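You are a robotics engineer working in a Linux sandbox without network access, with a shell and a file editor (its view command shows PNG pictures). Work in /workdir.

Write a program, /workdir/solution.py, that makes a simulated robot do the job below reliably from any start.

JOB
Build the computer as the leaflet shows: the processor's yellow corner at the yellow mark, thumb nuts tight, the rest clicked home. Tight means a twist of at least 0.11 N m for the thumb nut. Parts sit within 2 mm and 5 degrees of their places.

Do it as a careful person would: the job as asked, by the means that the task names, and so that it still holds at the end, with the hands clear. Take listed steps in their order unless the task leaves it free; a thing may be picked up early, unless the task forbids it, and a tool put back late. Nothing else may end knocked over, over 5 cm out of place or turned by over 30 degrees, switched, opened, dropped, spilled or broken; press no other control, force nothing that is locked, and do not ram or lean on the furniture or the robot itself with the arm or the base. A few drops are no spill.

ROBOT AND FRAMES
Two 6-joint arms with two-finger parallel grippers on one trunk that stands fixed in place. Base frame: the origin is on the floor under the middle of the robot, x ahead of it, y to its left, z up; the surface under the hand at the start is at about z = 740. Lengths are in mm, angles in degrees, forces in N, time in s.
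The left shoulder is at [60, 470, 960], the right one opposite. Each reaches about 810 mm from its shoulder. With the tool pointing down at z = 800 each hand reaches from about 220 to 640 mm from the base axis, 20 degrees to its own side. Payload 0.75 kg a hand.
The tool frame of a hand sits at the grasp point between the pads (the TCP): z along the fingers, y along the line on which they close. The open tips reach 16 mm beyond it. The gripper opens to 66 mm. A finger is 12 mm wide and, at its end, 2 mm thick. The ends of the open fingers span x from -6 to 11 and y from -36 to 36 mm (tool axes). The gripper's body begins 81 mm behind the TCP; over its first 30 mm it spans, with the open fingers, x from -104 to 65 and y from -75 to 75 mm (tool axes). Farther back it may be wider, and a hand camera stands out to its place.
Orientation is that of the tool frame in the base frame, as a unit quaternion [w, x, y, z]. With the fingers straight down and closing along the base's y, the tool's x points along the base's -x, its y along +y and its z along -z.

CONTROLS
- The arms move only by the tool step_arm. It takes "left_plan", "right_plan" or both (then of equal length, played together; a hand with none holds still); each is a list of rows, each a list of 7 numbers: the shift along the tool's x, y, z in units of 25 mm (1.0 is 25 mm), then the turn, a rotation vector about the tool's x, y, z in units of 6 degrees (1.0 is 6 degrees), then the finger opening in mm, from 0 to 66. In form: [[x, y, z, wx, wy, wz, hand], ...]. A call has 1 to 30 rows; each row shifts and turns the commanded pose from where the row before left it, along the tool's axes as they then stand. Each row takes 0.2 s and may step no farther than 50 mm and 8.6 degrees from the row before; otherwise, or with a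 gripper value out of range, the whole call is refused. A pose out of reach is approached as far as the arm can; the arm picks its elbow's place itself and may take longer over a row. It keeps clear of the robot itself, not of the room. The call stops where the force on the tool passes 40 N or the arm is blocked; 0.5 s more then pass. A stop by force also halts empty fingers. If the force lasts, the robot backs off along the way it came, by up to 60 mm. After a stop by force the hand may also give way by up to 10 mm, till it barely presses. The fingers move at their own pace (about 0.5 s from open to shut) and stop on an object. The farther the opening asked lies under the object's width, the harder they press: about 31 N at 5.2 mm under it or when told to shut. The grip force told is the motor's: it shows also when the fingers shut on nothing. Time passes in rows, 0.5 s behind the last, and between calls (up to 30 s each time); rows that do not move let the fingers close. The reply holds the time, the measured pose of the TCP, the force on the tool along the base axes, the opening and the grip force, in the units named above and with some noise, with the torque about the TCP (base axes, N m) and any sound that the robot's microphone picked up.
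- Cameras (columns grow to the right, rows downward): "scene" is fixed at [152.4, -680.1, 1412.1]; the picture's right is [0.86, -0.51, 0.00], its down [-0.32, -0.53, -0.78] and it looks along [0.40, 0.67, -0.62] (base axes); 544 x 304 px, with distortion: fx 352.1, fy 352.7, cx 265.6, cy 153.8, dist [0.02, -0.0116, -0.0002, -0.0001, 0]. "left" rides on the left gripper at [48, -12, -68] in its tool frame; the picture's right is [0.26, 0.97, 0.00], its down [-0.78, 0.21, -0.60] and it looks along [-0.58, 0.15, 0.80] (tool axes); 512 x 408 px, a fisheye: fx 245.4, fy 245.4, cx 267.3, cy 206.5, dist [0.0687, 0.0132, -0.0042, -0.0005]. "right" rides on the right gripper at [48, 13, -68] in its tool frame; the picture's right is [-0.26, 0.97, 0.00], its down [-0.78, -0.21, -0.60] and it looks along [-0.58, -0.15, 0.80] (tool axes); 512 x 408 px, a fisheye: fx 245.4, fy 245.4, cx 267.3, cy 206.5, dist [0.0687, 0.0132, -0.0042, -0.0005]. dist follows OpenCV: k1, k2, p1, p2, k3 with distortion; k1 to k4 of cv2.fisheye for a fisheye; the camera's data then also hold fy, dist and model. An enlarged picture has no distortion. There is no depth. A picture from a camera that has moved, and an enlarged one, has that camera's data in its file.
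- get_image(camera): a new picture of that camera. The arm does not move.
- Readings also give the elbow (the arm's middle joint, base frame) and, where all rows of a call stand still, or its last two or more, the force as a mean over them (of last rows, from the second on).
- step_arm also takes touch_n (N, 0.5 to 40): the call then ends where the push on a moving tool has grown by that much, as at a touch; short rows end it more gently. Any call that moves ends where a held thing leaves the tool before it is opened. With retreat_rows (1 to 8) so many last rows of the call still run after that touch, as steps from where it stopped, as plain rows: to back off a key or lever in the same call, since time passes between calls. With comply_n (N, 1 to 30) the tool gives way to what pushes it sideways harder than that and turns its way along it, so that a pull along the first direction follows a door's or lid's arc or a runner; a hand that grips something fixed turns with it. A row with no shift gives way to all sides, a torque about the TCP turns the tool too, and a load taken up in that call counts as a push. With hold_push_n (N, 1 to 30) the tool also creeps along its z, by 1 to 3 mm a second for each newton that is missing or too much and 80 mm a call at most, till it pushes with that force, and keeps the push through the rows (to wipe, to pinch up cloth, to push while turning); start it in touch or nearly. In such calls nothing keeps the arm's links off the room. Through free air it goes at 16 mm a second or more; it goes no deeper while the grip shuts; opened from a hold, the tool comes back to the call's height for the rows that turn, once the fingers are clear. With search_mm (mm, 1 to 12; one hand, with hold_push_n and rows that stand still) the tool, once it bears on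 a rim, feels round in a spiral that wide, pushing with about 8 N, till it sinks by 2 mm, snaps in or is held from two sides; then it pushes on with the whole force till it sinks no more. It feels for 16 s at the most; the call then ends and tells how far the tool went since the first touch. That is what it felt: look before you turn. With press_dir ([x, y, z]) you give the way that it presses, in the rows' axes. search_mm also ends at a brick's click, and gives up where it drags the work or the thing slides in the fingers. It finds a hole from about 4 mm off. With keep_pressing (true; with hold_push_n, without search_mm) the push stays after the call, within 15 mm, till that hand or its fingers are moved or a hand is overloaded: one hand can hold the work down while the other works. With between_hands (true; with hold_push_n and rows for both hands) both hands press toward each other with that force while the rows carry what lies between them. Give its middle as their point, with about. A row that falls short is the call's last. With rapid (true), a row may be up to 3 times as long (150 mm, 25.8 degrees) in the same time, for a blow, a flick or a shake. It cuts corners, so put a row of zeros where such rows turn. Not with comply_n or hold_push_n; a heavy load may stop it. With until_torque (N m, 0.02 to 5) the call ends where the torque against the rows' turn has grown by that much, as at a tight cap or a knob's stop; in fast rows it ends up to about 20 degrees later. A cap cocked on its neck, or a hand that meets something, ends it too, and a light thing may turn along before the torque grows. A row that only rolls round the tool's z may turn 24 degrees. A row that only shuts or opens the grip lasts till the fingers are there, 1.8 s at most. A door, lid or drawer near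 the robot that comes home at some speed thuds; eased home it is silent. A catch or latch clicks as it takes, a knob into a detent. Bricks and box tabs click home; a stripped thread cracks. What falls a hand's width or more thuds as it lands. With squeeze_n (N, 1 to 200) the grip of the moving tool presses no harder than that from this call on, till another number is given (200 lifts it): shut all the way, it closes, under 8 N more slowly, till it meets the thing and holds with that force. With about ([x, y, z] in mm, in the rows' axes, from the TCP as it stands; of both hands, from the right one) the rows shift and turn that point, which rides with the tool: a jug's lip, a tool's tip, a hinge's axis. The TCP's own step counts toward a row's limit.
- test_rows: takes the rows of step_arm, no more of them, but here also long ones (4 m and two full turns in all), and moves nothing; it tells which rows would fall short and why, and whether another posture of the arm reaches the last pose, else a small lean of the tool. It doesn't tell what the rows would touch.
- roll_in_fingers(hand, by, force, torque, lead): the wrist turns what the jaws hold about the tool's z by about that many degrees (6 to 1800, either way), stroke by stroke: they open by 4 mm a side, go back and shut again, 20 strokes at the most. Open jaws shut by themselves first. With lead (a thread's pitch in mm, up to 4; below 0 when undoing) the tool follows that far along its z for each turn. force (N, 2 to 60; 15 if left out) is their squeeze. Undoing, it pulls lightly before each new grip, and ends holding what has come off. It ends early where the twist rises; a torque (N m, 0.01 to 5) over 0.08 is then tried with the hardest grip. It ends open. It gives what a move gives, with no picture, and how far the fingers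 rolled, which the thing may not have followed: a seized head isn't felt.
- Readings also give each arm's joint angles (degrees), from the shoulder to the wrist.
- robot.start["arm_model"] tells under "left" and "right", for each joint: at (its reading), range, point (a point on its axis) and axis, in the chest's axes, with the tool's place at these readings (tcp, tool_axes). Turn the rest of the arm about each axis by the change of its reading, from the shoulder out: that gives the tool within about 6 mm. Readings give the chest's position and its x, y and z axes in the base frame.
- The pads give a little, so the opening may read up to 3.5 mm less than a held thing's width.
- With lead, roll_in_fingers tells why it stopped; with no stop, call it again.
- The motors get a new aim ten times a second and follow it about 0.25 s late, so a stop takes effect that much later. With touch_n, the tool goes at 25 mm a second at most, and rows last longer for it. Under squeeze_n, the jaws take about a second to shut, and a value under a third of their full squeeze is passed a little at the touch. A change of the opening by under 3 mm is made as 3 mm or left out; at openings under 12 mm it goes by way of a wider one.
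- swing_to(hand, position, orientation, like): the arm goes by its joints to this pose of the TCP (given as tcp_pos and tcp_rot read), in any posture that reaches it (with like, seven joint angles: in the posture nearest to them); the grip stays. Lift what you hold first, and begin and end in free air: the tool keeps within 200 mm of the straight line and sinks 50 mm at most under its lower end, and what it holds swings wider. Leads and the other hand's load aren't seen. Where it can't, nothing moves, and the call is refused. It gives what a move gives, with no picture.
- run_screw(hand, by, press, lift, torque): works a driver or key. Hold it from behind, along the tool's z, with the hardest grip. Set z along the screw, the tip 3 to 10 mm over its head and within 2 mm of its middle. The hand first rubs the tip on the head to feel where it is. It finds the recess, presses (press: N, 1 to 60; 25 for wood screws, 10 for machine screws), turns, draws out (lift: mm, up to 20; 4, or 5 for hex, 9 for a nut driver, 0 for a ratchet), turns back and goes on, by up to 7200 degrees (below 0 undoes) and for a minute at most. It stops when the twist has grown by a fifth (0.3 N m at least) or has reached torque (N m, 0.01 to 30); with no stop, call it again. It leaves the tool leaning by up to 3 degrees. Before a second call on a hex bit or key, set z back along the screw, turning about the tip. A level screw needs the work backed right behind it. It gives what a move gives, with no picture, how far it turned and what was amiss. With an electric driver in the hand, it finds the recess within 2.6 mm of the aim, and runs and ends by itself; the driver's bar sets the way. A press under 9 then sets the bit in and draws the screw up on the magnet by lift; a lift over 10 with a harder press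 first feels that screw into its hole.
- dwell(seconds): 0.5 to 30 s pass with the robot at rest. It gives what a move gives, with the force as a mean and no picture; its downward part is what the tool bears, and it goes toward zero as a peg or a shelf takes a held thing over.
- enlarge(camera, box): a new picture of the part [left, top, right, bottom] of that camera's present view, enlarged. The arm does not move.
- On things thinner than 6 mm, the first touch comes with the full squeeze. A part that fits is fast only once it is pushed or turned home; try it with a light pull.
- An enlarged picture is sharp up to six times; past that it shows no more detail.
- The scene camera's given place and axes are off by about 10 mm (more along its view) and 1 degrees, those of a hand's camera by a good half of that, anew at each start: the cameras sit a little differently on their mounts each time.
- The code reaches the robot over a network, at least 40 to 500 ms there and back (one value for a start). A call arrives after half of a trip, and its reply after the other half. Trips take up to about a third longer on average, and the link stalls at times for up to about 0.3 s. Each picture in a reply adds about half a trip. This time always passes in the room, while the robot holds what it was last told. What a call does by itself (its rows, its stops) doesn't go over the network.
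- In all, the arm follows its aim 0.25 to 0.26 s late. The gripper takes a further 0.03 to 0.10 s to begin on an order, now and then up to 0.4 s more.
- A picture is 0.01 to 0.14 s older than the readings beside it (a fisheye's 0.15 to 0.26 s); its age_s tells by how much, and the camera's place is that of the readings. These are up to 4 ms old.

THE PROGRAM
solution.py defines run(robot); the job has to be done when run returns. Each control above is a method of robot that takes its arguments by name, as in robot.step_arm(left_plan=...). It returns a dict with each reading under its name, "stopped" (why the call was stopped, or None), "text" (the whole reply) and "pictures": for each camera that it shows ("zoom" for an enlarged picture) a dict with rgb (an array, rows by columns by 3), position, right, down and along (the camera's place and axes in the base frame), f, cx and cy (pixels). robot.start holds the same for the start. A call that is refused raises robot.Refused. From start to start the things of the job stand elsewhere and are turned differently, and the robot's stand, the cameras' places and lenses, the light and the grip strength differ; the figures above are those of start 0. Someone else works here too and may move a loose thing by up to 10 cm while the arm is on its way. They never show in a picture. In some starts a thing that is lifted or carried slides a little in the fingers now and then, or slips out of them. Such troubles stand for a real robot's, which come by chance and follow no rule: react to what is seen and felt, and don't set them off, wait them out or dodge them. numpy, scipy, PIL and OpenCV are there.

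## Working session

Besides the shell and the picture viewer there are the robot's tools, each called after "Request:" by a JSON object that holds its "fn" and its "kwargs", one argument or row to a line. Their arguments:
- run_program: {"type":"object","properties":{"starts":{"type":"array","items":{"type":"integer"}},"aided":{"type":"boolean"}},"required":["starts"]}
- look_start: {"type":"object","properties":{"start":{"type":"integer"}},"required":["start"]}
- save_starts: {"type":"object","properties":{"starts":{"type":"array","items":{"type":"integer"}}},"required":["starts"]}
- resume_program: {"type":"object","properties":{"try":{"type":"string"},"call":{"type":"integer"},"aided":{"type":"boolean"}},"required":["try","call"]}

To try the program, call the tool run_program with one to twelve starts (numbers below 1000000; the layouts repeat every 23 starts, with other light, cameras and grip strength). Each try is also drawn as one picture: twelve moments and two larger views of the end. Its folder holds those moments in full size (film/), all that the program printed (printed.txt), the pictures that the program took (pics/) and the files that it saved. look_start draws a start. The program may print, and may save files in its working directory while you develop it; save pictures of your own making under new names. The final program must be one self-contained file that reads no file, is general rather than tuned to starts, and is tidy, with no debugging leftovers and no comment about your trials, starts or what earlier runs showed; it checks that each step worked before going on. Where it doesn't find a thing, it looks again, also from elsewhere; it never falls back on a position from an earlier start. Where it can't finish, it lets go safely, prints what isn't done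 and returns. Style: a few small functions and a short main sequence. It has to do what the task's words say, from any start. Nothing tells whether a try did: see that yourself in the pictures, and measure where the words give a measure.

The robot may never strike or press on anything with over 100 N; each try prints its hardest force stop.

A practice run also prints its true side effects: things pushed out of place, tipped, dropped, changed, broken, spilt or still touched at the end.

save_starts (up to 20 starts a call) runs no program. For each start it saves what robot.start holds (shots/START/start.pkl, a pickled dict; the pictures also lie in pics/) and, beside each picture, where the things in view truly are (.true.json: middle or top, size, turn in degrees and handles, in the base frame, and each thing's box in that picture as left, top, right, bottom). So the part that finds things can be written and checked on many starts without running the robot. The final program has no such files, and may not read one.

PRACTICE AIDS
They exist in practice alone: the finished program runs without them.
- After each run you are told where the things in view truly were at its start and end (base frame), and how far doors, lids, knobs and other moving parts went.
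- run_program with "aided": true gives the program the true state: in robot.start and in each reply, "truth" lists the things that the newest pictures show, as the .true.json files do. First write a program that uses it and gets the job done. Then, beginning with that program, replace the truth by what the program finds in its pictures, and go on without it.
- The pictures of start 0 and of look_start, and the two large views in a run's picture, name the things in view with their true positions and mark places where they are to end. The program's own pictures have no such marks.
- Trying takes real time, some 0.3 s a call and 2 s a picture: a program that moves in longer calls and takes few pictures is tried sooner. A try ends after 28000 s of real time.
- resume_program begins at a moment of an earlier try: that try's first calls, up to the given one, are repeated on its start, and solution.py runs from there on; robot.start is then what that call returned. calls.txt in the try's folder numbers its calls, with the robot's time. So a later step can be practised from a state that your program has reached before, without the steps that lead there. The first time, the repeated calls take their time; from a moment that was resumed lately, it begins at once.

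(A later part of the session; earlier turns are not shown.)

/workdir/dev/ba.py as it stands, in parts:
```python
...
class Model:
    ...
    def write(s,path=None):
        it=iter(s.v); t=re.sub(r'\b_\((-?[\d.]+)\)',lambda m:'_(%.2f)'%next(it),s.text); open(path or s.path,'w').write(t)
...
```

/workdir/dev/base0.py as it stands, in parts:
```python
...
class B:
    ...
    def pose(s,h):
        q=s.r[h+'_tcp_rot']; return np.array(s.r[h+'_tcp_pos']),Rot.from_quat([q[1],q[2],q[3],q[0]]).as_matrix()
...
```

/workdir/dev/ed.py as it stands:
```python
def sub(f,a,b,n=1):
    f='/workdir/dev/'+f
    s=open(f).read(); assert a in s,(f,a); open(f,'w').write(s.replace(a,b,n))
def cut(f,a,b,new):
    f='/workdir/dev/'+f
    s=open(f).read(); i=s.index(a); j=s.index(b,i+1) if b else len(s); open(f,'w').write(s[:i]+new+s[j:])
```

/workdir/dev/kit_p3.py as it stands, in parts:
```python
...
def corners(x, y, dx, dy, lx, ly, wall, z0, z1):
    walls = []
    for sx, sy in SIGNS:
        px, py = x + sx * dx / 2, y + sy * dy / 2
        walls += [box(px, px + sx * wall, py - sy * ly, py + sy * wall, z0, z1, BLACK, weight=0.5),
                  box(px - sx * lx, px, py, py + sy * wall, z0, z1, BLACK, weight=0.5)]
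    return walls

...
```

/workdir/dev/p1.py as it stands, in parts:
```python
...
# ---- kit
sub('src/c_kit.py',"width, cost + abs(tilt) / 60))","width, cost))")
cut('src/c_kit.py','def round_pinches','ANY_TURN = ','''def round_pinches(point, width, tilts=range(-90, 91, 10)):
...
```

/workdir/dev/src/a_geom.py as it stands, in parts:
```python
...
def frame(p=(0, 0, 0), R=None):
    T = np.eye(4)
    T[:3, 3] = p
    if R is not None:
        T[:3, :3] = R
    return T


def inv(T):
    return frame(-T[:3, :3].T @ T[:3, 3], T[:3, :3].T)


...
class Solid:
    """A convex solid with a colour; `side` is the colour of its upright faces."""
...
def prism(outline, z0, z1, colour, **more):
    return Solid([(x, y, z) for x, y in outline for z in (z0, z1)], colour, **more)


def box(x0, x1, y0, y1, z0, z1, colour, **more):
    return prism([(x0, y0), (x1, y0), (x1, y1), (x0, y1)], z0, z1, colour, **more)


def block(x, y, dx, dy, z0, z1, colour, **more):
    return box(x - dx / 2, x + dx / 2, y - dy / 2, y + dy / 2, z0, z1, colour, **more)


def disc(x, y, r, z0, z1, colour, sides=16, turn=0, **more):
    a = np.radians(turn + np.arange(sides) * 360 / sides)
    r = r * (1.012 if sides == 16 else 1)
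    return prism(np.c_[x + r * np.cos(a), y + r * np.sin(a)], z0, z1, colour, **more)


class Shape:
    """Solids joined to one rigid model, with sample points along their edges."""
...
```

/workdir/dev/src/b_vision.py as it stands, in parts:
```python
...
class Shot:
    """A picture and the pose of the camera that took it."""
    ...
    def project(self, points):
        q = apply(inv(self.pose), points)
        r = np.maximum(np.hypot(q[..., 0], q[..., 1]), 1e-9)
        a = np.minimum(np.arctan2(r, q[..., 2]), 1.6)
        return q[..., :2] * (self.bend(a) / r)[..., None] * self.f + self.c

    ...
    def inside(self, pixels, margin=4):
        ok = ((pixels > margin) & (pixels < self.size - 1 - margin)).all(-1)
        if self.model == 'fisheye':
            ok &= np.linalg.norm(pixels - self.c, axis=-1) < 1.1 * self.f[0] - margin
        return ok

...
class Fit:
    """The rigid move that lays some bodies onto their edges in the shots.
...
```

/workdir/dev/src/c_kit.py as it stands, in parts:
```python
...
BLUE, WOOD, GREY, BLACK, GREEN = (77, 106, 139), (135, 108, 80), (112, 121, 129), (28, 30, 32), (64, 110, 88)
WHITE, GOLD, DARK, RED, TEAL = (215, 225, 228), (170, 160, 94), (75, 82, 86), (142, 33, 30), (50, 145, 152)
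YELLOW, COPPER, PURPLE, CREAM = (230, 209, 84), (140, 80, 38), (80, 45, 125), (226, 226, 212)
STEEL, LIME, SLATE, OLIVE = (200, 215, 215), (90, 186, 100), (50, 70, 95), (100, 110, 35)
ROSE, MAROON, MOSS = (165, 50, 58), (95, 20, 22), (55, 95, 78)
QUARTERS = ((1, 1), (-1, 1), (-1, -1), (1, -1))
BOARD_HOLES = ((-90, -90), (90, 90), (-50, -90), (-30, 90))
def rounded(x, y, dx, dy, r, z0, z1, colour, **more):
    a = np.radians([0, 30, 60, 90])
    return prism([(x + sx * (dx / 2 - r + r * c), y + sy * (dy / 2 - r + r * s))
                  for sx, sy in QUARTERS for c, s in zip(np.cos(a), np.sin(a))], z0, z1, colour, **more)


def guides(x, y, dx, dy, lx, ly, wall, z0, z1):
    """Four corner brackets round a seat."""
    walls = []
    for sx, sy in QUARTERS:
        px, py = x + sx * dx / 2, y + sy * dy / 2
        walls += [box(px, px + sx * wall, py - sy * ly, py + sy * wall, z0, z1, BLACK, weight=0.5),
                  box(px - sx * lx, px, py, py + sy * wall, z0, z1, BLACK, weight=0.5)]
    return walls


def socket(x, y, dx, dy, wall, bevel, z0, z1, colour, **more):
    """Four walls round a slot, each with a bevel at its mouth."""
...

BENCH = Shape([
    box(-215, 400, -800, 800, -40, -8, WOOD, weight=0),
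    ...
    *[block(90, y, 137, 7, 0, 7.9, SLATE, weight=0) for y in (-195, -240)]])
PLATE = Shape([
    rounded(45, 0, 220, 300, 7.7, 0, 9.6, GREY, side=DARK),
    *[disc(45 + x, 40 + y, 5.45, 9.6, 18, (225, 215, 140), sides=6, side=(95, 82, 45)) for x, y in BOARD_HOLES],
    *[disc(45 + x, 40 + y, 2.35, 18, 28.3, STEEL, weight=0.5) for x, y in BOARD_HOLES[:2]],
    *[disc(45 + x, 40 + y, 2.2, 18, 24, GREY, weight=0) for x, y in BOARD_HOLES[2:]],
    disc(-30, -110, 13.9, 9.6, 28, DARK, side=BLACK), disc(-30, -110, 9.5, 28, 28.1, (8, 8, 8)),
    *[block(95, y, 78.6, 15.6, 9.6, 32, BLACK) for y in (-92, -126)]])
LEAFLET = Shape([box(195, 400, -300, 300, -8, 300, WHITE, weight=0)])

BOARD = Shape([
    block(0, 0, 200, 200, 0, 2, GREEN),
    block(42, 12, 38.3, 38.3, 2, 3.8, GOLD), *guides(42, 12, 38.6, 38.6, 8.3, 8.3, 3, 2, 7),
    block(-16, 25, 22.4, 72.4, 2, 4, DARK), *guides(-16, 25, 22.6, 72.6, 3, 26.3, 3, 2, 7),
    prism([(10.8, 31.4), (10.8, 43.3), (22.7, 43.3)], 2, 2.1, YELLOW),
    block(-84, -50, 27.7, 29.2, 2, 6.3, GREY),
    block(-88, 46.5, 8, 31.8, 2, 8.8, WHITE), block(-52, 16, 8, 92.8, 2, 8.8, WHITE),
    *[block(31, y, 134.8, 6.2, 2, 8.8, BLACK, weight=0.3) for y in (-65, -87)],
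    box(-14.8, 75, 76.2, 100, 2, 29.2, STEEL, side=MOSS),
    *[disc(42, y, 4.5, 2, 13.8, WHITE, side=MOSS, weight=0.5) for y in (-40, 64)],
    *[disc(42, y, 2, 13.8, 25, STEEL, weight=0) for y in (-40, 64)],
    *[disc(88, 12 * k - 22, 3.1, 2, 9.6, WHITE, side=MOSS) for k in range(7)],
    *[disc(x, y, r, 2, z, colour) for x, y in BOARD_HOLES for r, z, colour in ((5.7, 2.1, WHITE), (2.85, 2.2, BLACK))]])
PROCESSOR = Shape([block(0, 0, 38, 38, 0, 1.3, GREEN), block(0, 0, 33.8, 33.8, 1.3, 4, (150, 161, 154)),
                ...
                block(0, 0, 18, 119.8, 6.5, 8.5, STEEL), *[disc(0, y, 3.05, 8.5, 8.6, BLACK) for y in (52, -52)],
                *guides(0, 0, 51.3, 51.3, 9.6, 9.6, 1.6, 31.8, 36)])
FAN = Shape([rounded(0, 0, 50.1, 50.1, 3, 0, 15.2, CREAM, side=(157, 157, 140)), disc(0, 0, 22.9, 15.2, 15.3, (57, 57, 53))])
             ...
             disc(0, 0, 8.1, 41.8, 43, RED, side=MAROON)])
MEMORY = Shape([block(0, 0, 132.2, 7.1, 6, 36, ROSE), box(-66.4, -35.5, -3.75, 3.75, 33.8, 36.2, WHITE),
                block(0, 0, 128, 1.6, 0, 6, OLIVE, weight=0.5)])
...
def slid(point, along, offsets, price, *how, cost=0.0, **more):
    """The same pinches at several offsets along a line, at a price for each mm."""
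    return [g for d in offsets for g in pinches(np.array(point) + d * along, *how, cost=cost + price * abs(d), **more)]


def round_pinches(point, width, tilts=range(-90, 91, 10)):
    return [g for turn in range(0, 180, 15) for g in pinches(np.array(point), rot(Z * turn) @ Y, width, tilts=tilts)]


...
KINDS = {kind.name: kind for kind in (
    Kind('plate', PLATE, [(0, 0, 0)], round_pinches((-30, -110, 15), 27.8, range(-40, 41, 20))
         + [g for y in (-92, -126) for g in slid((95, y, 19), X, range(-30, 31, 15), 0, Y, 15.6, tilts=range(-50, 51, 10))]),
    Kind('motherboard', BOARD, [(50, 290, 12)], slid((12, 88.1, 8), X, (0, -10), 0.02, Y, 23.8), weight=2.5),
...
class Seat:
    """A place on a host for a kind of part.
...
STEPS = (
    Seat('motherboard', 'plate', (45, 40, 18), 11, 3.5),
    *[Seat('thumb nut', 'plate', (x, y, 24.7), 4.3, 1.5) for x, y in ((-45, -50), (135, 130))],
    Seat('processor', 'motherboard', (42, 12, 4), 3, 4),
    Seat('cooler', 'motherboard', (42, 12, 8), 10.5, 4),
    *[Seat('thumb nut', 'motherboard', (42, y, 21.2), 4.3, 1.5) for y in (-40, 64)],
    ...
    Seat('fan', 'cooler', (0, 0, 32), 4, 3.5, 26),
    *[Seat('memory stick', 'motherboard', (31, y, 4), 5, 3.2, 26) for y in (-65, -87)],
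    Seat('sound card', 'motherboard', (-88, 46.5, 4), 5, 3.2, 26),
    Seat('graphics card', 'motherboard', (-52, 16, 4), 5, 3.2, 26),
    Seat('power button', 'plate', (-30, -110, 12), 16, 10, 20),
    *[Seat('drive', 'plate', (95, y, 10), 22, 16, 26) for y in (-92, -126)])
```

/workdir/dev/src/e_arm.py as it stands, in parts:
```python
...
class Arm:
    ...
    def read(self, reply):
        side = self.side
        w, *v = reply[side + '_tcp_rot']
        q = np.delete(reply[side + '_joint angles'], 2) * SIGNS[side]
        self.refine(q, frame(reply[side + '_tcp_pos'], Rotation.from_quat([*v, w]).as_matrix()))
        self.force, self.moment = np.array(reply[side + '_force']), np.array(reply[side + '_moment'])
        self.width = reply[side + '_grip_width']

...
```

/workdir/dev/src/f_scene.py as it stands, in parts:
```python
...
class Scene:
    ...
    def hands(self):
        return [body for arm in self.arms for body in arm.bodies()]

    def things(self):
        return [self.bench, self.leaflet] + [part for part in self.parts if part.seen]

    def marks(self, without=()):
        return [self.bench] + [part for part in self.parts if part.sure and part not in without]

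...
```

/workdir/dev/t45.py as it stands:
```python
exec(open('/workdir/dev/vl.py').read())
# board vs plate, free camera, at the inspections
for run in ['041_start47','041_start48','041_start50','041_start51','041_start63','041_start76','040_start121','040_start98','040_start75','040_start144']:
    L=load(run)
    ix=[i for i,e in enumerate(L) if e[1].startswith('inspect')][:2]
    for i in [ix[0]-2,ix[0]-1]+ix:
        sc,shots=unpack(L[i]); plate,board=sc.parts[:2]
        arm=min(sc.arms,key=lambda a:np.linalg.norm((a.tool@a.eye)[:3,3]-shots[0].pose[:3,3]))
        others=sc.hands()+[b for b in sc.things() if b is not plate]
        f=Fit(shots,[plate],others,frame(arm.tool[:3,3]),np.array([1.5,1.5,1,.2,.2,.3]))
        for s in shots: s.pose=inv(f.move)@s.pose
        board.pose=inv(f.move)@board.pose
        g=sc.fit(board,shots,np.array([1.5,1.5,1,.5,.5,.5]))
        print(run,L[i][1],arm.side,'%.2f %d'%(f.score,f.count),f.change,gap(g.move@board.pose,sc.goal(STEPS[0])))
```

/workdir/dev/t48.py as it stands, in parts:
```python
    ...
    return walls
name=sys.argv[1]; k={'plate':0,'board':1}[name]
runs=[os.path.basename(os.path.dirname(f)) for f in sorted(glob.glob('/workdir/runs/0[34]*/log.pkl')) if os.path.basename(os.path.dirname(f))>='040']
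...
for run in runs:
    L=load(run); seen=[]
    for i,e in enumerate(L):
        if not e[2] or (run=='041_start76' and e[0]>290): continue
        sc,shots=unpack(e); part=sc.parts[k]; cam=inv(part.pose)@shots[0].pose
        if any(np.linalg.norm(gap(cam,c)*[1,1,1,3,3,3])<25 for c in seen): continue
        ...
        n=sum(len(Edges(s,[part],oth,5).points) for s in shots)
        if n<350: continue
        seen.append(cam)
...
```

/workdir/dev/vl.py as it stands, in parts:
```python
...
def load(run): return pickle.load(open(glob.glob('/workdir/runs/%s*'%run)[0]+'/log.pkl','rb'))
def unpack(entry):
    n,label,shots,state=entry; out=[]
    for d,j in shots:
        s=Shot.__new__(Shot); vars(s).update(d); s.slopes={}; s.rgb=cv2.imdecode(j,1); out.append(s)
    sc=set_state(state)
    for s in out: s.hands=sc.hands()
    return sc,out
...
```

View /workdir/v/a.png

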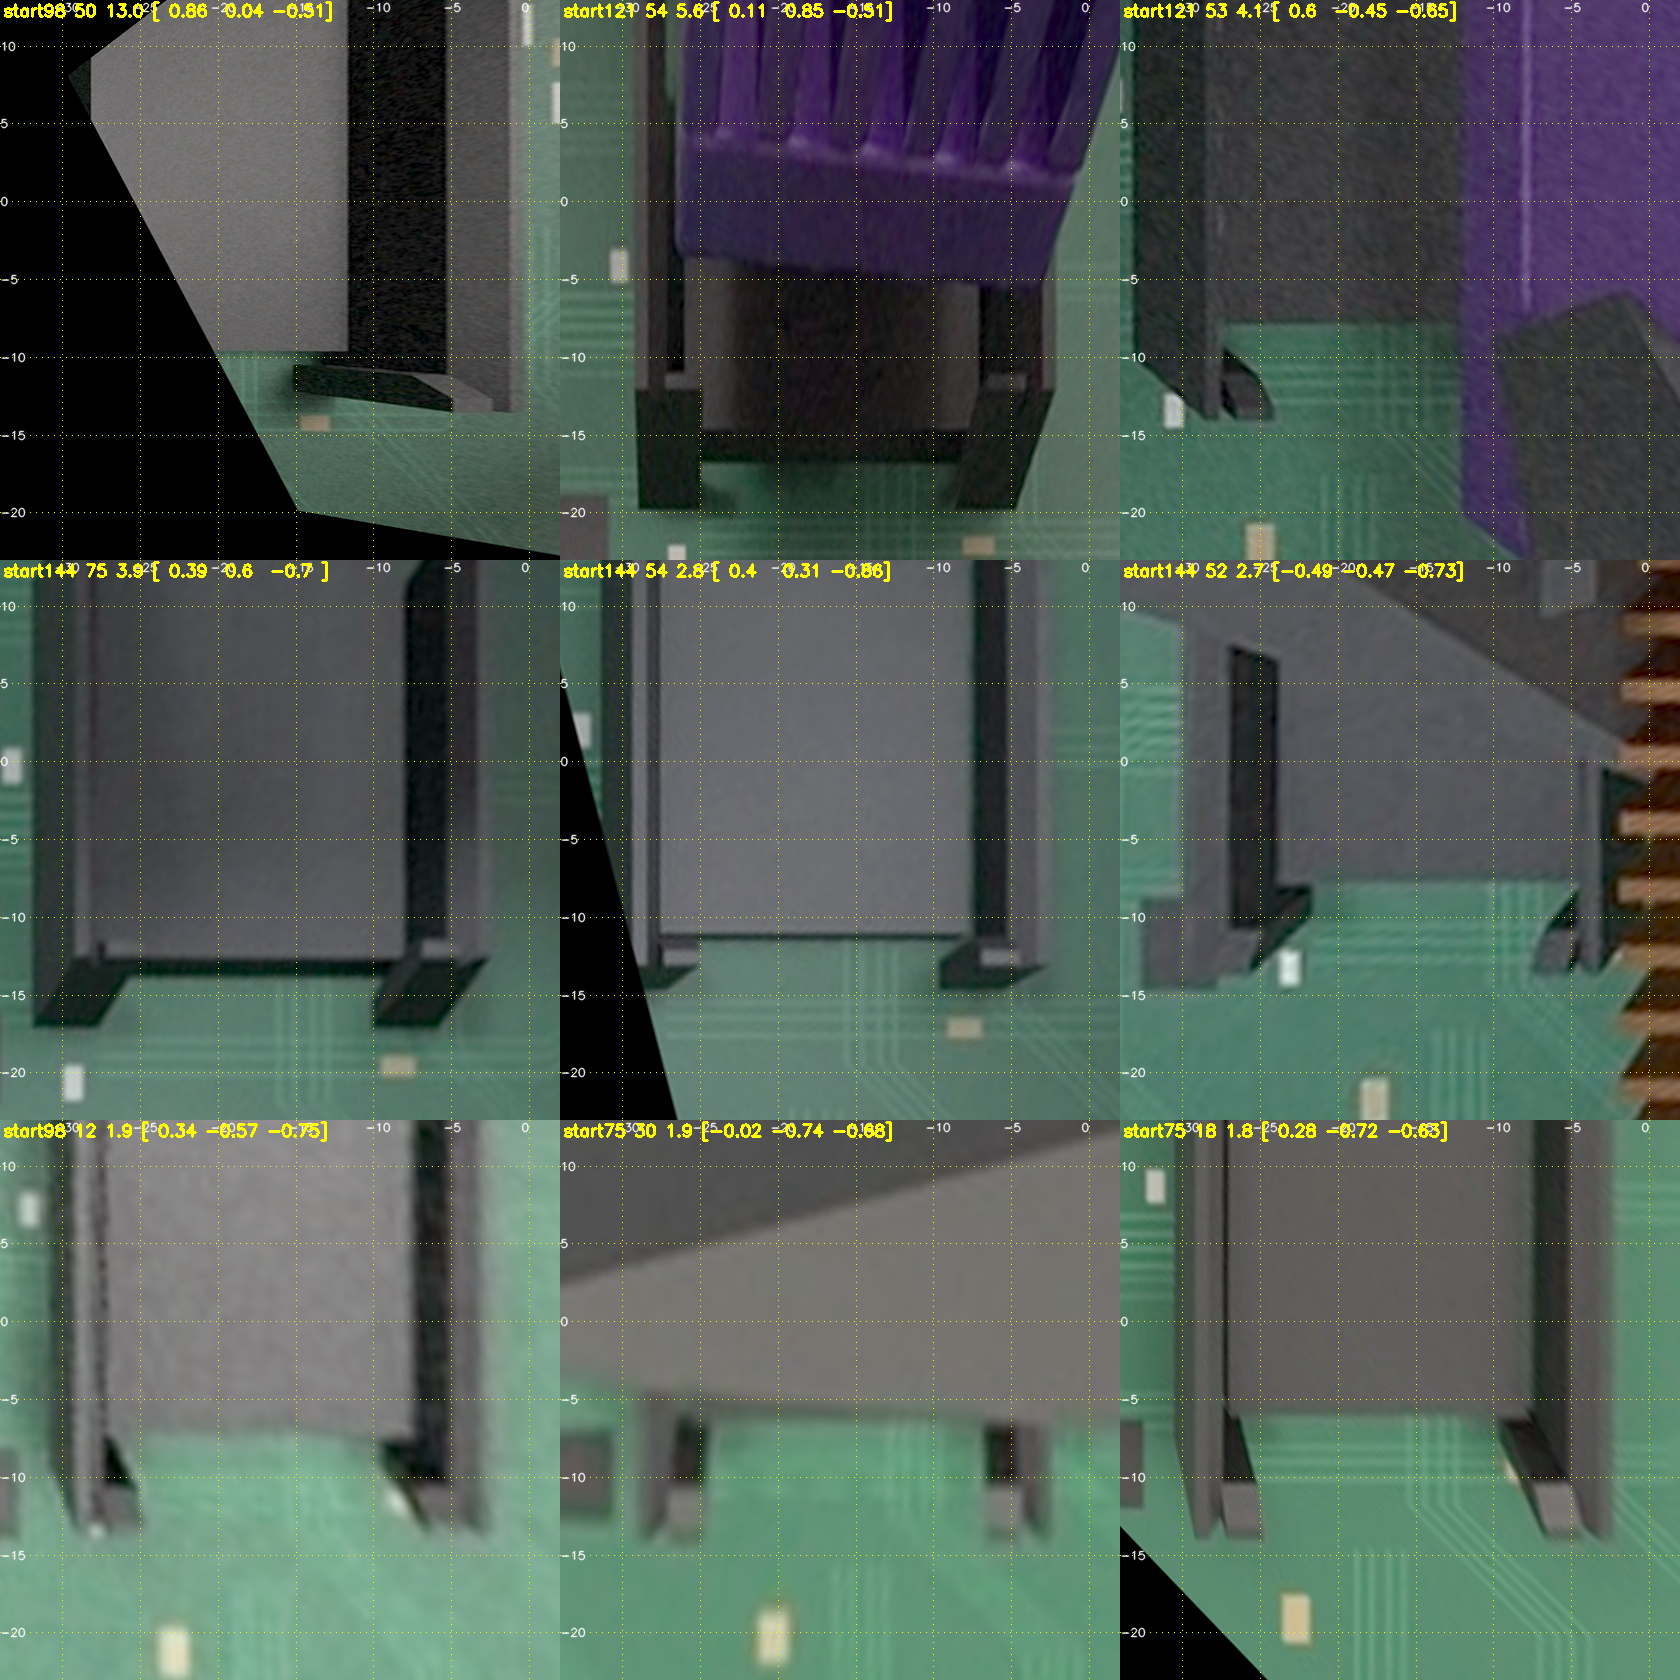

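```bash
cd /workdir/dev; python - <<'E'
from ed import *
cut('src/c_kit.py','def guides(','BENCH = Shape([','''def socket(x, y, dx, dy, wall, z0, z1, reach=(999, 999), colour=ASH, side=BLACK, weight=0.4):
    """Walls with a bevelled mouth round an opening; they may only reach some way from its corners."""
    walls, half = [], np.array([dx, dy]) / 2
    for axis, sign in product((0, 1), (1, -1)):
        u, v, gap = half[axis], half[1 - axis] + wall * (half[axis] <= half[1 - axis]), half[1 - axis] - reach[1 - axis]
        profile = (u + wall, z0), (u + wall, z1), (u + 0.45 * wall, z1), (u, z1 - 0.65 * wall), (u, z0)
        walls += [Solid([(*np.add((x, y), (sign * a, b)[::1 - 2 * axis]), z) for a, z in profile for b in span], colour, side, weight)
                  for span in (((gap, v), (-gap, -v)) if gap > 0 else ((-v, v),))]
    return walls


''')
sub('src/c_kit.py',"ROSE, MAROON, MOSS = (165, 50, 58), (95, 20, 22), (55, 95, 78)","ROSE, MAROON, MOSS, ASH = (165, 50, 58), (95, 20, 22), (55, 95, 78), (85, 86, 92)")
sub('src/c_kit.py',"*guides(42, 12, 38.6, 38.6, 8.3, 8.3, 3, 2, 7)","*socket(42, 12, 38.6, 38.6, 2.7, 2, 7, (8.3, 8.3))")
sub('src/c_kit.py',"*guides(-16, 25, 22.6, 72.6, 3, 26.3, 3, 2, 7)","*socket(-16, 25, 22.6, 72.6, 2.2, 2, 7, (2.3, 26.3))")
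sub('src/c_kit.py',"*guides(0, 0, 51.3, 51.3, 9.6, 9.6, 1.6, 31.8, 36)","*socket(0, 0, 50.6, 50.6, 2, 31.8, 36, (9.3, 9.3))")
s=open('t48.py').read(); i=s.index('def guides'); j=s.index('name=sys')
s=s[:i]+s[j:]
s=s.replace("name=sys.argv[1]; k={'plate':0,'board':1}[name]","name=sys.argv[1]; KS={'plate':[0],'board':[1],'cpu':[2],'cooler':[3],'nut':[4,5,6,7],'fan':[8],'sink':[9],'memory':[10,11],'sound':[12],'graphics':[13],'button':[14],'drive':[15,16]}[name]")
s=s.replace("for i,e in enumerate(L):","for (i,e),k in product(enumerate(L),KS):")
s=s.replace("        sc,shots=unpack(e); part=sc.parts[k]; cam=inv(part.pose)@shots[0].pose","""        P=pickle.loads(e[3])[1][k]; cam=inv(P['pose'])@e[2][0][0]['pose']
        if np.linalg.norm(cam[:3,3])>(400 if k<2 else 330) or not P['seen'] or (k>1 and len(e[2])<2): continue
        if k>1:
            s=Shot.__new__(Shot); vars(s).update(e[2][1][0])
            if not s.inside(s.project(P['pose'][:3,3]),10): continue
        if any(np.linalg.norm(gap(cam,c)*[1,1,1,3,3,3])<25 for c in seen): continue
        sc,shots=unpack(e); part=sc.parts[k]""")
s=s.replace("if n<350: continue","if n<(350 if k<2 else 120): continue")
s=s.replace(">='040'",">=('040' if KS[0]<2 else '034')").replace("L=load(run); seen=[]","L=load(run); seen=[]\n    if len(L[0])!=4: continue")
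open('t48.py','w').write(s)
E
cat > kit_p5.py <<'E'
def plate():
    a,b,c,e=_(70.8),_(7.7),_(4.0),_(31.7); t=_(9.76); r=_(5.6); sr,sz=_(2.4),_(27.4); hz=_(18.0)
    return [rounded(_(45), _(-1.2), _(219.5), _(300), _(8), 0, t, GREY, side=DARK),
    *[disc(45 + x, 40 + y, r, t, hz, (225, 215, 140), sides=6, side=(95, 82, 45)) for x, y in BOARD_HOLES],
    *[disc(45 + x, 40 + y, sr, 18, sz, STEEL, weight=0.5) for x, y in BOARD_HOLES[:2]],
    *[disc(45 + x, 40 + y, 2.2, 18, 24, GREY, weight=0) for x, y in BOARD_HOLES[2:]],
    disc(_(-29.7), _(-111.6), _(13.9), t, _(27.8), DARK, side=BLACK), disc(_(-29.7), _(-111.6), _(9.6), 27.8, _(27.9), (8, 8, 8)),
    *socket(_(95.4), _(-94), a, b, c, t, e, colour=GREY),*socket(_(95.4), _(-128), a, b, c, t, e, colour=GREY)]
def board():
    t=_(2.0); w,wall,h=_(2.2),_(2.8),_(8.6); L=_(128.7); cr,ch,cx,cy=_(3.05),_(9.6),_(88.),_(-22.); pr,ph=_(4.5),_(13.75); r1,r2=_(5.7),_(3.0)
    return [block(_(0), _(0), _(200), _(200), _(0), t, GREEN),
    block(_(42), _(12), _(38.1), _(38.1), 2, _(3.8), GOLD), *socket(_(42), _(12), _(38.6), _(38.6), _(2.7), 2, _(6.8), (_(8.3), _(8.3))),
    block(_(-16), _(25), _(20.2), _(70), 2, _(3.7), ASH, side=BLACK), *socket(_(-16), _(25), _(22.6), _(72.6), _(2.2), 2, _(7), (_(2.3), _(26.5))),
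    prism([(_(10.6), _(31.2)), (_(10.6), _(43.4)), (_(22.7), _(43.4))], 2, 2.1, YELLOW),
    block(_(-84), _(-50), _(27.3), _(29.3), t, _(6.2), ASH, side=BLACK),
    *socket(_(-88), _(46.4), w, _(26.1), wall,t, h, colour=WHITE,side=DARK), *socket(_(-52), _(16), w, _(87), wall,t,h, colour=WHITE,side=DARK),
    *socket(_(30), _(-65.9), L, w,wall,t,h),*socket(_(30), _(-87.9), L, w,wall,t,h),
    box(_(-14.8), _(74.9), _(76.2), _(99.8), t, _(29.1), STEEL, side=MOSS),
    *[disc(42, y, pr, t, ph, WHITE, side=MOSS, weight=0.5) for y in (-40, 64)],
    *[disc(42, y, 2, 13.8, 25, STEEL, weight=0) for y in (-40, 64)],
    *[disc(cx, 12 * k +cy, cr, t, ch, WHITE, side=MOSS) for k in range(7)],
    *[disc(x, y, r, 2, z, colour) for x, y in BOARD_HOLES for r, z, colour in ((r1, 2.1, WHITE), (r2, 2.2, BLACK))]]
def cooler():
    top=_(31.8); a=_(50.6); b=_(9.3)
    return [block(0, 0, 36, 36, 0, 9.4, COPPER, weight=0), block(0, 0, _(52.2), _(78.4), _(9.4), top, COPPER, weight=0.6),
                block(0, 0, _(18), _(119.8), _(6.5), 8.5, STEEL), *[disc(0, y, 3.05, 8.5, 8.6, BLACK) for y in (_(52), _(-52))],
                *socket(0, 0, a, a, _(2.0), top, _(36), (b, b))]
def sink():
    h,top,w,L=_(4.5),_(14),_(2),_(72)
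    return [block(0, 0, _(22), _(72), 0, h, (38, 18, 78), side=PURPLE),
              *[block(x, 0, w, L, h, top, (125, 85, 165), side=(50, 28, 95), weight=1 if abs(x) > 8 else 0.4) for x in np.arange(-2.5,3)*_(4)]]
def memory():
    return [block(0, 0, _(132.2), _(7.1), _(6), 36, ROSE), box(_(-66.4), _(-35.5), _(-3.75), _(3.75), _(33.8), _(36.2), WHITE),
                block(_(0), 0, _(128), 1.6, _(0), 6, OLIVE, weight=0.5)]
def graphics():
    return [box(_(-8), _(8), _(-83.9), _(78.2), _(5.6), _(70.6), DARK, side=(60, 70, 80)), box(_(-9), _(9), 78.2, _(79.2), _(5.6), _(75), STEEL, weight=0.3),
                  block(0, 0, 1.6, _(86), 0, 5.6, OLIVE, weight=0.5)]
def sound():
    return [box(_(-5.9), _(5.9), _(-59.4), _(46.9), _(6), _(57), YELLOW), box(_(-9), _(9), 46.9, _(48.1), _(6), _(61), STEEL, weight=0.3),
               block(0, 0, 1.6, _(25), 0, 6, OLIVE, weight=0.5)]
E
(for p in plate sink memory cooler; do python t48.py $p 2>&1 | grep -v "^(np" ; done) > o1.txt 2>&1 & (for p in board graphics sound; do python t48.py $p 2>&1 | grep -v "^(np"; done) > o2.txt 2>&1; wait; cat o1.txt o2.txt
```

```text
68
def plate():
    a,b,c,e=70.61,7.64,4.09,31.37; t=9.55; r=5.63; sr,sz=2.38,27.71; hz=17.94
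    return [rounded(45.06, -1.13, 219.50, 300.16, 7.94?, 0, t, GREY, side=DARK),
    *[disc(45 + x, 40 + y, r, t, hz, (225, 215, 140), sides=6, side=(95, 82, 45)) for x, y in BOARD_HOLES],
    *[disc(45 + x, 40 + y, sr, 18, sz, STEEL, weight=0.5) for x, y in BOARD_HOLES[:2]],
    *[disc(45 + x, 40 + y, 2.2, 18, 24, GREY, weight=0) for x, y in BOARD_HOLES[2:]],
    disc(-29.74, -111.66, 13.91, t, 27.64, DARK, side=BLACK), disc(-29.75, -111.58, 9.64, 27.8, 27.79, (8, 8, 8)),
    *socket(95.48, -93.99, a, b, c, t, e, colour=GREY),*socket(95.59, -127.97, a, b, c, t, e, colour=GREY)]
Traceback (most recent call last):
  File "/workdir/dev/t48.py", line 10, in <module>
    if len(L[0])!=4: continue
           ~^^^
IndexError: list index out of range
Traceback (most recent call last):
  File "/workdir/dev/t48.py", line 10, in <module>
    if len(L[0])!=4: continue
           ~^^^
IndexError: list index out of range
Traceback (most recent call last):
  File "/workdir/dev/t48.py", line 10, in <module>
    if len(L[0])!=4: continue
           ~^^^
IndexError: list index out of range
207
def board():
    t=2.02; w,wall,h=1.23,3.35,8.55; L=127.63; cr,ch,cx,cy=3.03,9.63,88.02,-21.92; pr,ph=4.50,13.72; r1,r2=5.67,2.98
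    return [block(-0.15, -0.03, 199.98, 200.31, 0.11, t, GREEN),
    block(42.04, 12.07, 38.14, 38.08, 2, 3.72, GOLD), *socket(42.03, 12.05, 38.15, 38.13, 3.04, 2, 7.13, (8.09, 8.08)),
    block(-15.89, 25.03, 20.18, 70.00, 2, 3.68, ASH, side=BLACK), *socket(-15.99, 25.06, 22.68, 72.55, 2.04, 2, 7.55, (2.33, 27.25)),
    prism([(10.51, 31.18), (10.66, 43.31), (22.72, 43.42)], 2, 2.1, YELLOW),
    block(-83.99, -50.04, 27.24, 29.33, t, 6.21, ASH, side=BLACK),
    *socket(-88.07, 46.43, w, 25.02, wall,t, h, colour=WHITE,side=DARK), *socket(-52.00, 16.01, w, 85.94, wall,t,h, colour=WHITE,side=DARK),
    *socket(30.02, -65.84, L, w,wall,t,h),*socket(30.03, -87.86, L, w,wall,t,h),
    box(-14.79, 74.89, 76.28, 99.68, t, 29.06, STEEL, side=MOSS),
    *[disc(42, y, pr, t, ph, WHITE, side=MOSS, weight=0.5) for y in (-40, 64)],
    *[disc(42, y, 2, 13.8, 25, STEEL, weight=0) for y in (-40, 64)],
    *[disc(cx, 12 * k +cy, cr, t, ch, WHITE, side=MOSS) for k in range(7)],
    *[disc(x, y, r, 2, z, colour) for x, y in BOARD_HOLES for r, z, colour in ((r1, 2.1, WHITE), (r2, 2.2, BLACK))]]
Traceback (most recent call last):
  File "/workdir/dev/t48.py", line 10, in <module>
    if len(L[0])!=4: continue
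           ~^^^
IndexError: list index out of range
Traceback (most recent call last):
  File "/workdir/dev/t48.py", line 10, in <module>
    if len(L[0])!=4: continue
           ~^^^
IndexError: list index out of range
```

```bash
cd /workdir/dev; sed -i 's/if len(L\[0\])!=4: continue/if not L or len(L[0])!=4: continue/' t48.py; python - <<'E'
from ed import *
sub('src/c_kit.py',"(u + 0.45 * wall, z1), (u, z1 - 0.65 * wall)","(u + 0.45 * wall, z1), (u, z1 - 0.75 * wall)")
cut('src/c_kit.py','PLATE = Shape([','LEAFLET','''PLATE = Shape([
    rounded(45, -1.1, 219.6, 300, 8, 0, 9.7, GREY, side=DARK),
    *[disc(45 + x, 40 + y, 5.6, 9.7, 18, (225, 215, 140), sides=6, side=(95, 82, 45)) for x, y in BOARD_HOLES],
    *[disc(45 + x, 40 + y, 2.4, 18, 28, STEEL, weight=0.5) for x, y in BOARD_HOLES[:2]],
    *[disc(45 + x, 40 + y, 2.2, 18, 24, GREY, weight=0) for x, y in BOARD_HOLES[2:]],
    disc(-29.8, -111.6, 13.9, 9.7, 27.8, DARK, side=BLACK), disc(-29.8, -111.6, 9.6, 27.8, 27.9, (8, 8, 8)),
    *[wall for y in (-94, -128) for wall in socket(95.5, y, 70.6, 7.6, 4.1, 9.7, 31.6, colour=GREY)]])
''')
cut('src/c_kit.py','BOARD = Shape([','    *[disc(42, y, 4.5','''BOARD = Shape([
    block(0, 0, 200, 200, 0, 2, GREEN),
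    block(42, 12, 38.1, 38.1, 2, 3.8, GOLD), *socket(42, 12, 38.4, 38.4, 2.9, 2, 7.1, (8.2, 8.2)),
    block(-16, 25, 20.1, 70, 2, 3.7, ASH, side=BLACK), *socket(-16, 25, 22.6, 72.6, 2.1, 2, 7.5, (2.3, 27.2)),
    prism([(10.6, 31.2), (10.6, 43.4), (22.7, 43.4)], 2, 2.1, YELLOW),
    block(-84, -50, 27.3, 29.3, 2, 6.2, ASH, side=BLACK),
    *[wall for x, y, length in ((-88, 46.4, 25.8), (-52, 16, 86.7))
      for wall in socket(x, y, 2, length, 2.95, 2, 8.6, colour=WHITE, side=DARK)],
    *[wall for y in (-65.9, -87.9) for wall in socket(30, y, 128.4, 2, 2.95, 2, 8.6)],
    box(-14.8, 74.9, 76.2, 99.8, 2, 29.1, STEEL, side=MOSS),
''')
sub('src/c_kit.py',"(31, y, 4), 5, 3.2, 26) for y in (-65, -87)","(30, y, 4), 5, 3.2, 26) for y in (-65.9, -87.9)")
sub('src/c_kit.py',"(-88, 46.5, 4)","(-88, 46.4, 4)")
sub('src/c_kit.py',"Seat('power button', 'plate', (-30, -110, 12)","Seat('power button', 'plate', (-29.8, -111.6, 12)")
sub('src/c_kit.py',"(95, y, 10), 22, 16, 26) for y in (-92, -126)","(95.5, y, 10), 22, 16, 26) for y in (-94, -128)")
sub('src/c_kit.py',"round_pinches((-30, -110, 15)","round_pinches((-29.8, -111.6, 15)")
sub('src/c_kit.py',"for y in (-92, -126) for g in slid((95, y, 19)","for y in (-94, -128) for g in slid((95.5, y, 19)")
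sub('src/c_kit.py',"((5.7, 2.1, WHITE), (2.85, 2.2, BLACK))","((5.7, 2.1, WHITE), (3, 2.2, BLACK))")
E
(for p in sink memory cooler; do python t48.py $p 2>&1 | grep -v "^(np" ; done) > o1.txt 2>&1 & (for p in graphics sound; do python t48.py $p 2>&1 | grep -v "^(np"; done; python t45.py | grep -v "^040" ) > o2.txt 2>&1; wait; cat o1.txt o2.txt
```

```text
11
def sink():
    h,top,w,L=4.13,13.72,2.00,71.94?
    return [block(0, 0, 23.41, 72.03?, 0, h, (38, 18, 78), side=PURPLE),
              *[block(x, 0, w, L, h, top, (125, 85, 165), side=(50, 28, 95), weight=1 if abs(x) > 8 else 0.4) for x in np.arange(-2.5,3)*3.98]]
20
def memory():
    return [block(0, 0, 131.64?, 7.59, 5.60, 36, ROSE), box(-66.54, -34.48, -3.80, 3.80, 33.71, 36.03, WHITE),
                block(0.31?, 0, 127.88?, 1.6, -0.04, 6, OLIVE, weight=0.5)]
15
def cooler():
    top=31.77; a=51.20; b=9.73
    return [block(0, 0, 36, 36, 0, 9.4, COPPER, weight=0), block(0, 0, 52.10, 78.43, 9.37, top, COPPER, weight=0.6),
                block(0, 0, 17.72, 119.34?, 6.27, 8.5, STEEL), *[disc(0, y, 3.05, 8.5, 8.6, BLACK) for y in (51.91, -51.95)],
                *socket(0, 0, a, a, 1.81, top, 36.68, (b, b))]
12
def graphics():
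    return [box(-8.31?, 7.94?, -83.33?, 78.20?, 5.40?, 70.07?, DARK, side=(60, 70, 80)), box(-9.31?, 8.69?, 78.2, 79.38, 5.60?, 74.49?, STEEL, weight=0.3),
                  block(0, 0, 1.6, 86.11?, 0, 5.6, OLIVE, weight=0.5)]
16
def sound():
    return [box(-5.84?, 5.88?, -60.34?, 46.90?, 5.96?, 56.34?, YELLOW), box(-8.43?, 9.83?, 46.9, 47.86, 5.05?, 61.30?, STEEL, weight=0.3),
               block(0, 0, 1.6, 24.96?, 0, 6, OLIVE, weight=0.5)]
041_start47 held 0.60 right 0.55 210 [-0.72  1.99 -1.58  0.06  0.04  0.02] [ 1.68 -1.13  2.42  0.03 -0.05 -0.02]
041_start47 held 0.62 left 0.73 106 [ 0.02  1.03  0.17 -0.01 -0.02 -0.04] [-0.03 -0.93  0.17 -0.25 -0.09  0.01]
041_start47 inspect 0.59 right 0.63 271 [-0.18  1.42  0.15  0.07 -0.05 -0.03] [ 0.59 -0.31  0.66 -0.03  0.06  0.  ]
041_start47 inspect 0.70 left 0.85 249 [ 0.11  1.14 -0.09  0.04 -0.03 -0.03] [ 0.21 -0.77  0.16 -0.19 -0.15 -0.12]
041_start48 held 0.65 right 0.60 344 [-0.42  3.81 -0.34  0.1  -0.09  0.01] [ 0.73 -3.2   0.89 -0.26  0.11  0.04]
041_start48 held 0.81 left 0.98 87 [-0.6   1.01 -0.05  0.01 -0.02  0.01] [ 1.12 -1.13  0.37 -0.19 -0.08  0.  ]
041_start48 inspect 0.64 right 0.60 358 [-0.42  3.79 -0.23  0.09 -0.03  0.02] [-0.28 -2.16  1.03 -0.24  0.04  0.07]
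041_start48 inspect 0.84 left 0.83 504 [-0.16  1.41 -0.43 -0.06 -0.13 -0.03] [-0.27 -0.38  0.67 -0.1  -0.03  0.06]
041_start50 held 0.56 right 0.61 265 [-0.18  1.39  0.53  0.03 -0.05 -0.05] [ 0.57 -0.47  0.4   0.04  0.21 -0.05]
041_start50 held 0.77 left 0.95 70 [-0.56  1.09 -0.06 -0.01  0.02 -0.  ] [ 1.45 -1.13  0.65  0.02  0.   -0.23]
041_start50 inspect 0.58 right 0.61 260 [-0.15  1.47  0.39  0.02 -0.03 -0.05] [ 0.3  -0.22  0.26 -0.15 -0.02 -0.13]
041_start50 inspect 0.79 left 0.87 367 [ 0.18  1.5  -0.18  0.03 -0.05 -0.14] [ 0.47 -1.05  0.57 -0.14 -0.03 -0.13]
041_start51 held 0.59 right 0.72 256 [0.07 1.42 0.17 0.04 0.01 0.09] [-0.06  0.02  0.72 -0.08  0.04 -0.14]
041_start51 held 0.82 left 0.98 49 [-0.49  1.12  0.04  0.01  0.    0.01] [ 0.17 -0.69  0.66 -0.06  0.14 -0.05]
041_start51 inspect 0.60 right 0.73 262 [ 0.07  1.41  0.2   0.04 -0.    0.09] [ 0.03 -0.08  0.67 -0.13  0.01 -0.12]
041_start51 inspect 0.81 left 0.86 374 [-0.08  1.32 -0.03  0.05 -0.03 -0.  ] [-0.02 -0.71  0.81 -0.06  0.02 -0.12]
041_start63 held 0.59 right 0.63 276 [-0.25  1.39  0.21  0.06 -0.06 -0.07] [ 0.78 -0.6   0.59 -0.05  0.11  0.08]
041_start63 held 0.71 left 0.80 73 [ 0.14  0.16 -0.04 -0.03  0.    0.03] [-0.89  1.04  0.41  0.05  0.19 -0.24]
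041_start63 inspect 0.61 right 0.65 275 [-0.21  1.39  0.23  0.05 -0.05 -0.03] [ 0.82 -0.59  0.63 -0.1   0.09  0.02]
041_start63 inspect 0.63 left 0.73 85 [-0.46  1.59 -1.2   0.27  0.1  -0.08] [ 0.51 -1.39  1.77 -0.51 -0.26 -0.08]
041_start76 held 0.67 right 0.68 342 [-0.15  1.62 -0.08 -0.05 -0.1   0.18] [-0.05 -1.32  1.82 -0.41 -1.26 -0.21]
041_start76 held 0.81 left 0.95 52 [-0.03  0.14  0.02  0.    0.   -0.02] [-1.1  -0.15  1.1  -0.51 -0.54 -0.07]
041_start76 inspect 0.70 right 0.73 346 [-0.16  1.8  -0.34  0.   -0.03  0.13] [-0.54 -1.47  1.04 -0.1  -0.39 -0.02]
041_start76 inspect 0.84 left 0.77 425 [-0.39  1.07 -0.12  0.03  0.1   0.11] [-0.44  0.05  0.8  -0.06  0.12 -0.16]
```

```bash
cd /workdir/dev; python - <<'E'
from ed import *
cut('src/c_kit.py','PLATE = Shape([','LEAFLET','''PLATE = Shape([
    rounded(45, 0, 219.6, 300, 8, 0, 10, GREY, side=DARK),
    *[disc(45 + x, 41 + y, 5.6, 10, 18.4, (225, 215, 140), sides=6, side=(95, 82, 45)) for x, y in BOARD_HOLES],
    *[disc(45 + x, 41 + y, 2.4, 18.4, 28.3, STEEL, weight=0.5) for x, y in BOARD_HOLES[:2]],
    *[disc(45 + x, 41 + y, 2.2, 18.4, 24, GREY, weight=0) for x, y in BOARD_HOLES[2:]],
    disc(-29.8, -110.6, 13.9, 10, 28, DARK, side=BLACK), disc(-29.8, -110.6, 9.6, 28, 28.1, (8, 8, 8)),
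    *[wall for y in (-93, -127) for wall in socket(95.5, y, 70.6, 7.6, 4.1, 10, 31.9, colour=GREY)]])
''')
sub('src/c_kit.py',"(-29.8, -111.6, 12)","(-29.8, -110.6, 12)")
sub('src/c_kit.py',"for y in (-94, -128)]","for y in (-93, -127)]")
sub('src/c_kit.py',"round_pinches((-29.8, -111.6, 15)","round_pinches((-29.8, -110.6, 15)")
sub('src/c_kit.py',"for y in (-94, -128) for g","for y in (-93, -127) for g")
sub('src/c_kit.py',"(45, 40, 18), 11, 3.5)","(45, 41, 18.4), 10.5, 3.5)")
sub('src/c_kit.py',"*[Seat('thumb nut', 'plate', (x, y, 24.7), 4.3, 1.5) for x, y in ((-45, -50), (135, 130))]","*[Seat('thumb nut', 'plate', (x, y, 25), 4.3, 1.5) for x, y in ((-45, -49), (135, 131))]")
sub('src/c_kit.py',"*socket(0, 0, 50.6, 50.6, 2, 31.8, 36, (9.3, 9.3))","*socket(0, 0, 50.9, 50.9, 1.95, 31.8, 36.6, (9.6, 9.6))")
sub('src/c_kit.py',"block(0, 0, 132.2, 7.1, 6, 36, ROSE), box(-66.4, -35.5, -3.75, 3.75, 33.8, 36.2, WHITE)","block(0, 0, 132.2, 7.4, 5.8, 36, ROSE), box(-66.5, -35, -3.8, 3.8, 33.8, 36.1, WHITE)")
E
cat > t49.py <<'E'
exec(open('/workdir/dev/vl.py').read())
A=[];B=[]
for run in sys.argv[1:]:
    L=load(run); first=[e[0] for e in L if e[1].startswith('inspect')][0]; seen=[]
    for i,e in enumerate(L):
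        if not e[2] or (run=='041_start76' and e[0]>290): continue
        if e[1]!='survey' and e[0]<first: continue
        sc,shots=unpack(e); plate,board=sc.parts[:2]; cam=shots[0].pose
        if any(np.linalg.norm(gap(cam,c)*[1,1,1,3,3,3])<25 for c in seen): continue
        seen.append(cam)
        oth=lambda x: sc.hands()+[b for b in sc.things() if b not in x]
        M=[board] if e[0]>=first else sc.marks([plate])
        if e[0]>=first: plate.pose=board.pose@inv(STEPS[0].at)
        f=Fit(shots,M,oth(M),frame(cam[:3,3]),np.array([1.5,1.5,1.5,.3,.3,.3]))
        if f.count<250: continue
        for s in shots: s.pose=inv(f.move)@s.pose
        g=Fit(shots,[plate],oth([plate]),plate.pose@frame((45,0,10)),np.array([1.5,1.5,1.,.1,.1,.3]))
        if g.count<150: continue
        print(run,i,e[1],'%.2f %d %.2f %d'%(f.score,f.count,g.score,g.count),g.change,np.sqrt(np.diag(g.doubt))[[0,1,2,5]])
        (B if e[0]>=first else A).append(g.change)
for V in A,B: print(len(V),np.median(V,0),np.std(V,0))
E
python t49.py 041_start47 041_start48 041_start50 > o1.txt 2>&1 & python t49.py 041_start51 041_start63 041_start76 040_start144 > o2.txt 2>&1; wait; tail -45 o1.txt; tail -2 o2.txt
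```

```text
041_start48 74 inspect 0.64 0.80 2575 0.58 339 [ 0.18  1.91 -0.8  -0.   -0.03 -0.09] [0.13 0.12 0.36 0.11]
041_start48 75 inspect 0.84 0.83 2173 0.83 504 [ 0.24  0.46 -0.79  0.   -0.01 -0.09] [0.18 0.21 0.17 0.09]
041_start48 76 handle 0.70 542 0.66 813 [-0.18  1.82  0.2  -0.09  0.01 -0.12] [0.11 0.08 0.18 0.06]
041_start48 79 build 0.77 805 0.93 188 [-0.57  1.69 -0.51  0.   -0.01 -0.13] [0.3  0.35 0.59 0.16]
041_start48 83 build 0.77 576 0.79 225 [-0.7   1.38 -0.47 -0.    0.01  0.06] [0.41 0.66 0.55 0.18]
041_start48 89 held 0.63 0.76 1040 0.82 257 [-0.69  2.26 -0.7   0.01  0.    0.13] [0.11 0.14 0.37 0.09]
041_start48 96 screw 0.71 812 0.97 351 [-0.68  2.39 -0.37  0.02  0.01  0.01] [0.12 0.14 0.41 0.06]
041_start48 98 inspect 0.78 0.74 845 0.92 334 [-0.43  1.69 -0.91  0.03 -0.02  0.07] [0.07 0.18 0.34 0.05]
041_start48 101 build 0.70 613 0.84 251 [-1.02  2.3  -0.13 -0.01 -0.    0.2 ] [0.39 0.26 0.79 0.16]
041_start48 116 inspect 0.65 0.67 986 0.72 164 [-0.89  1.61  0.05 -0.01  0.01 -0.02] [0.17 0.35 0.4  0.07]
041_start50 3 survey 0.77 1243 0.83 162 [-0.31 -0.36  0.38 -0.01  0.02  0.03] [0.52 0.52 0.63 0.18]
041_start50 4 survey 0.70 904 0.82 230 [ 0.27 -0.15 -0.11  0.01  0.01  0.06] [0.25 0.38 0.53 0.11]
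041_start50 5 survey 0.68 741 0.71 227 [-0.04 -0.56  0.02 -0.01  0.02  0.05] [0.24 0.21 0.42 0.11]
041_start50 7 survey 0.49 737 0.77 182 [-0.03 -0.68 -0.12  0.02 -0.01  0.06] [0.59 0.56 0.74 0.19]
041_start50 8 survey 0.54 565 0.63 224 [-0.14  0.11  0.25  0.   -0.    0.09] [0.29 0.31 0.66 0.11]
041_start50 9 survey 0.60 447 0.80 350 [-0.09 -0.22 -0.17 -0.01  0.01  0.07] [0.24 0.2  0.51 0.11]
041_start50 41 inspect 0.58 0.72 2462 0.67 314 [-0.19  2.51  0.02 -0.01 -0.01  0.09] [0.18 0.16 0.27 0.12]
041_start50 42 inspect 0.79 0.80 2241 0.89 369 [-0.27  1.06 -0.78  0.01  0.01  0.05] [0.17 0.22 0.18 0.1 ]
041_start50 43 handle 0.63 513 0.58 697 [-0.77  2.64  1.   -0.02 -0.01  0.01] [0.12 0.07 0.21 0.05]
041_start50 44 build 0.73 831 0.77 315 [-0.41  1.43 -0.29 -0.01 -0.01 -0.07] [0.29 0.26 0.62 0.12]
041_start50 46 build 0.71 637 0.80 292 [-0.48  0.73 -0.55 -0.01  0.01 -0.09] [0.25 0.24 0.3  0.11]
041_start50 52 held 0.56 0.58 607 0.93 268 [-0.56  1.26 -0.8   0.01 -0.04 -0.17] [0.27 0.21 0.48 0.1 ]
041_start50 59 screw 0.62 931 0.77 365 [-0.63  1.89 -0.24 -0.01 -0.    0.08] [0.07 0.12 0.39 0.06]
041_start50 61 study 0.64 1014 0.84 466 [-0.41  1.73 -0.   -0.01 -0.02 -0.12] [0.07 0.13 0.5  0.05]
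041_start50 62 study 0.74 831 0.87 584 [-0.63  1.08 -0.37 -0.04  0.05 -0.13] [0.12 0.16 0.28 0.06]
041_start50 63 study 0.63 1097 0.81 513 [-1.    2.03  0.36  0.12  0.11  0.04] [0.17 0.12 0.25 0.06]
041_start50 64 study 0.65 972 0.71 278 [-0.73  2.97 -0.33 -0.05 -0.12 -0.07] [0.2  0.23 0.31 0.09]
041_start50 65 build 0.66 384 0.83 198 [-0.22  0.63 -0.09  0.    0.01  0.13] [0.18 0.42 0.45 0.09]
041_start50 67 pick 0.62 792 0.83 321 [-0.61  1.77 -0.18  0.   -0.    0.08] [0.06 0.13 0.45 0.08]
041_start50 68 pick 0.59 678 0.82 340 [-0.57  1.85 -0.28  0.   -0.01  0.08] [0.06 0.11 0.36 0.07]
041_start50 81 inspect 0.77 0.66 865 0.89 361 [-0.3   1.66 -0.71  0.01 -0.03 -0.08] [0.08 0.15 0.48 0.06]
041_start50 84 study 0.68 1023 0.71 282 [-0.3   1.72  0.   -0.01 -0.02 -0.16] [0.14 0.15 0.47 0.08]
041_start50 85 study 0.66 719 0.89 597 [-0.43  1.17 -0.56 -0.09 -0.05  0.01] [0.07 0.18 0.27 0.05]
041_start50 86 study 0.60 1046 0.90 272 [-0.32  1.57 -0.39  0.01 -0.   -0.03] [0.33 0.24 0.65 0.07]
041_start50 87 study 0.74 893 0.88 606 [-0.54  1.51 -0.23 -0.1   0.07 -0.12] [0.17 0.2  0.25 0.08]
041_start50 90 study 0.62 1005 0.85 342 [-0.35  1.64 -0.41 -0.01 -0.03 -0.2 ] [0.07 0.11 0.54 0.05]
041_start50 91 study 0.75 1249 0.84 543 [-0.71  1.83  0.42 -0.04  0.01 -0.11] [0.1  0.15 0.29 0.05]
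041_start50 95 study 0.74 991 0.89 486 [-0.5   1.51  0.03 -0.05 -0.   -0.08] [0.08 0.19 0.31 0.05]
041_start50 96 build 0.70 522 0.84 164 [-0.05  0.72 -0.07  0.    0.01 -0.01] [0.38 0.43 0.56 0.12]
041_start50 98 pick 0.49 388 0.85 335 [-0.21  1.4   0.13  0.   -0.02 -0.2 ] [0.14 0.24 0.48 0.07]
041_start50 99 pick 0.54 451 0.87 280 [-0.38  1.65 -0.18  0.01 -0.02 -0.08] [0.16 0.26 0.44 0.08]
041_start50 115 study 0.68 879 0.74 346 [-0.4   1.7   0.34 -0.01  0.01 -0.11] [0.08 0.12 0.41 0.07]
041_start50 116 study 0.75 1214 0.76 471 [-0.81  1.92  0.53 -0.05  0.02 -0.15] [0.12 0.14 0.28 0.06]
18 [ 0.04 -0.22 -0.14 -0.    0.    0.03] [0.21 0.31 0.29 0.01 0.01 0.05]
59 [-0.46  1.66 -0.27 -0.01 -0.   -0.04] [0.28 0.55 0.39 0.03 0.04 0.09]
23 [ 0.07 -0.26 -0.16 -0.    0.    0.  ] [0.23 0.31 0.28 0.01 0.01 0.04]
40 [-0.56  1.81 -0.35 -0.   -0.01  0.01] [0.54 0.91 0.49 0.03 0.05 0.21]
```

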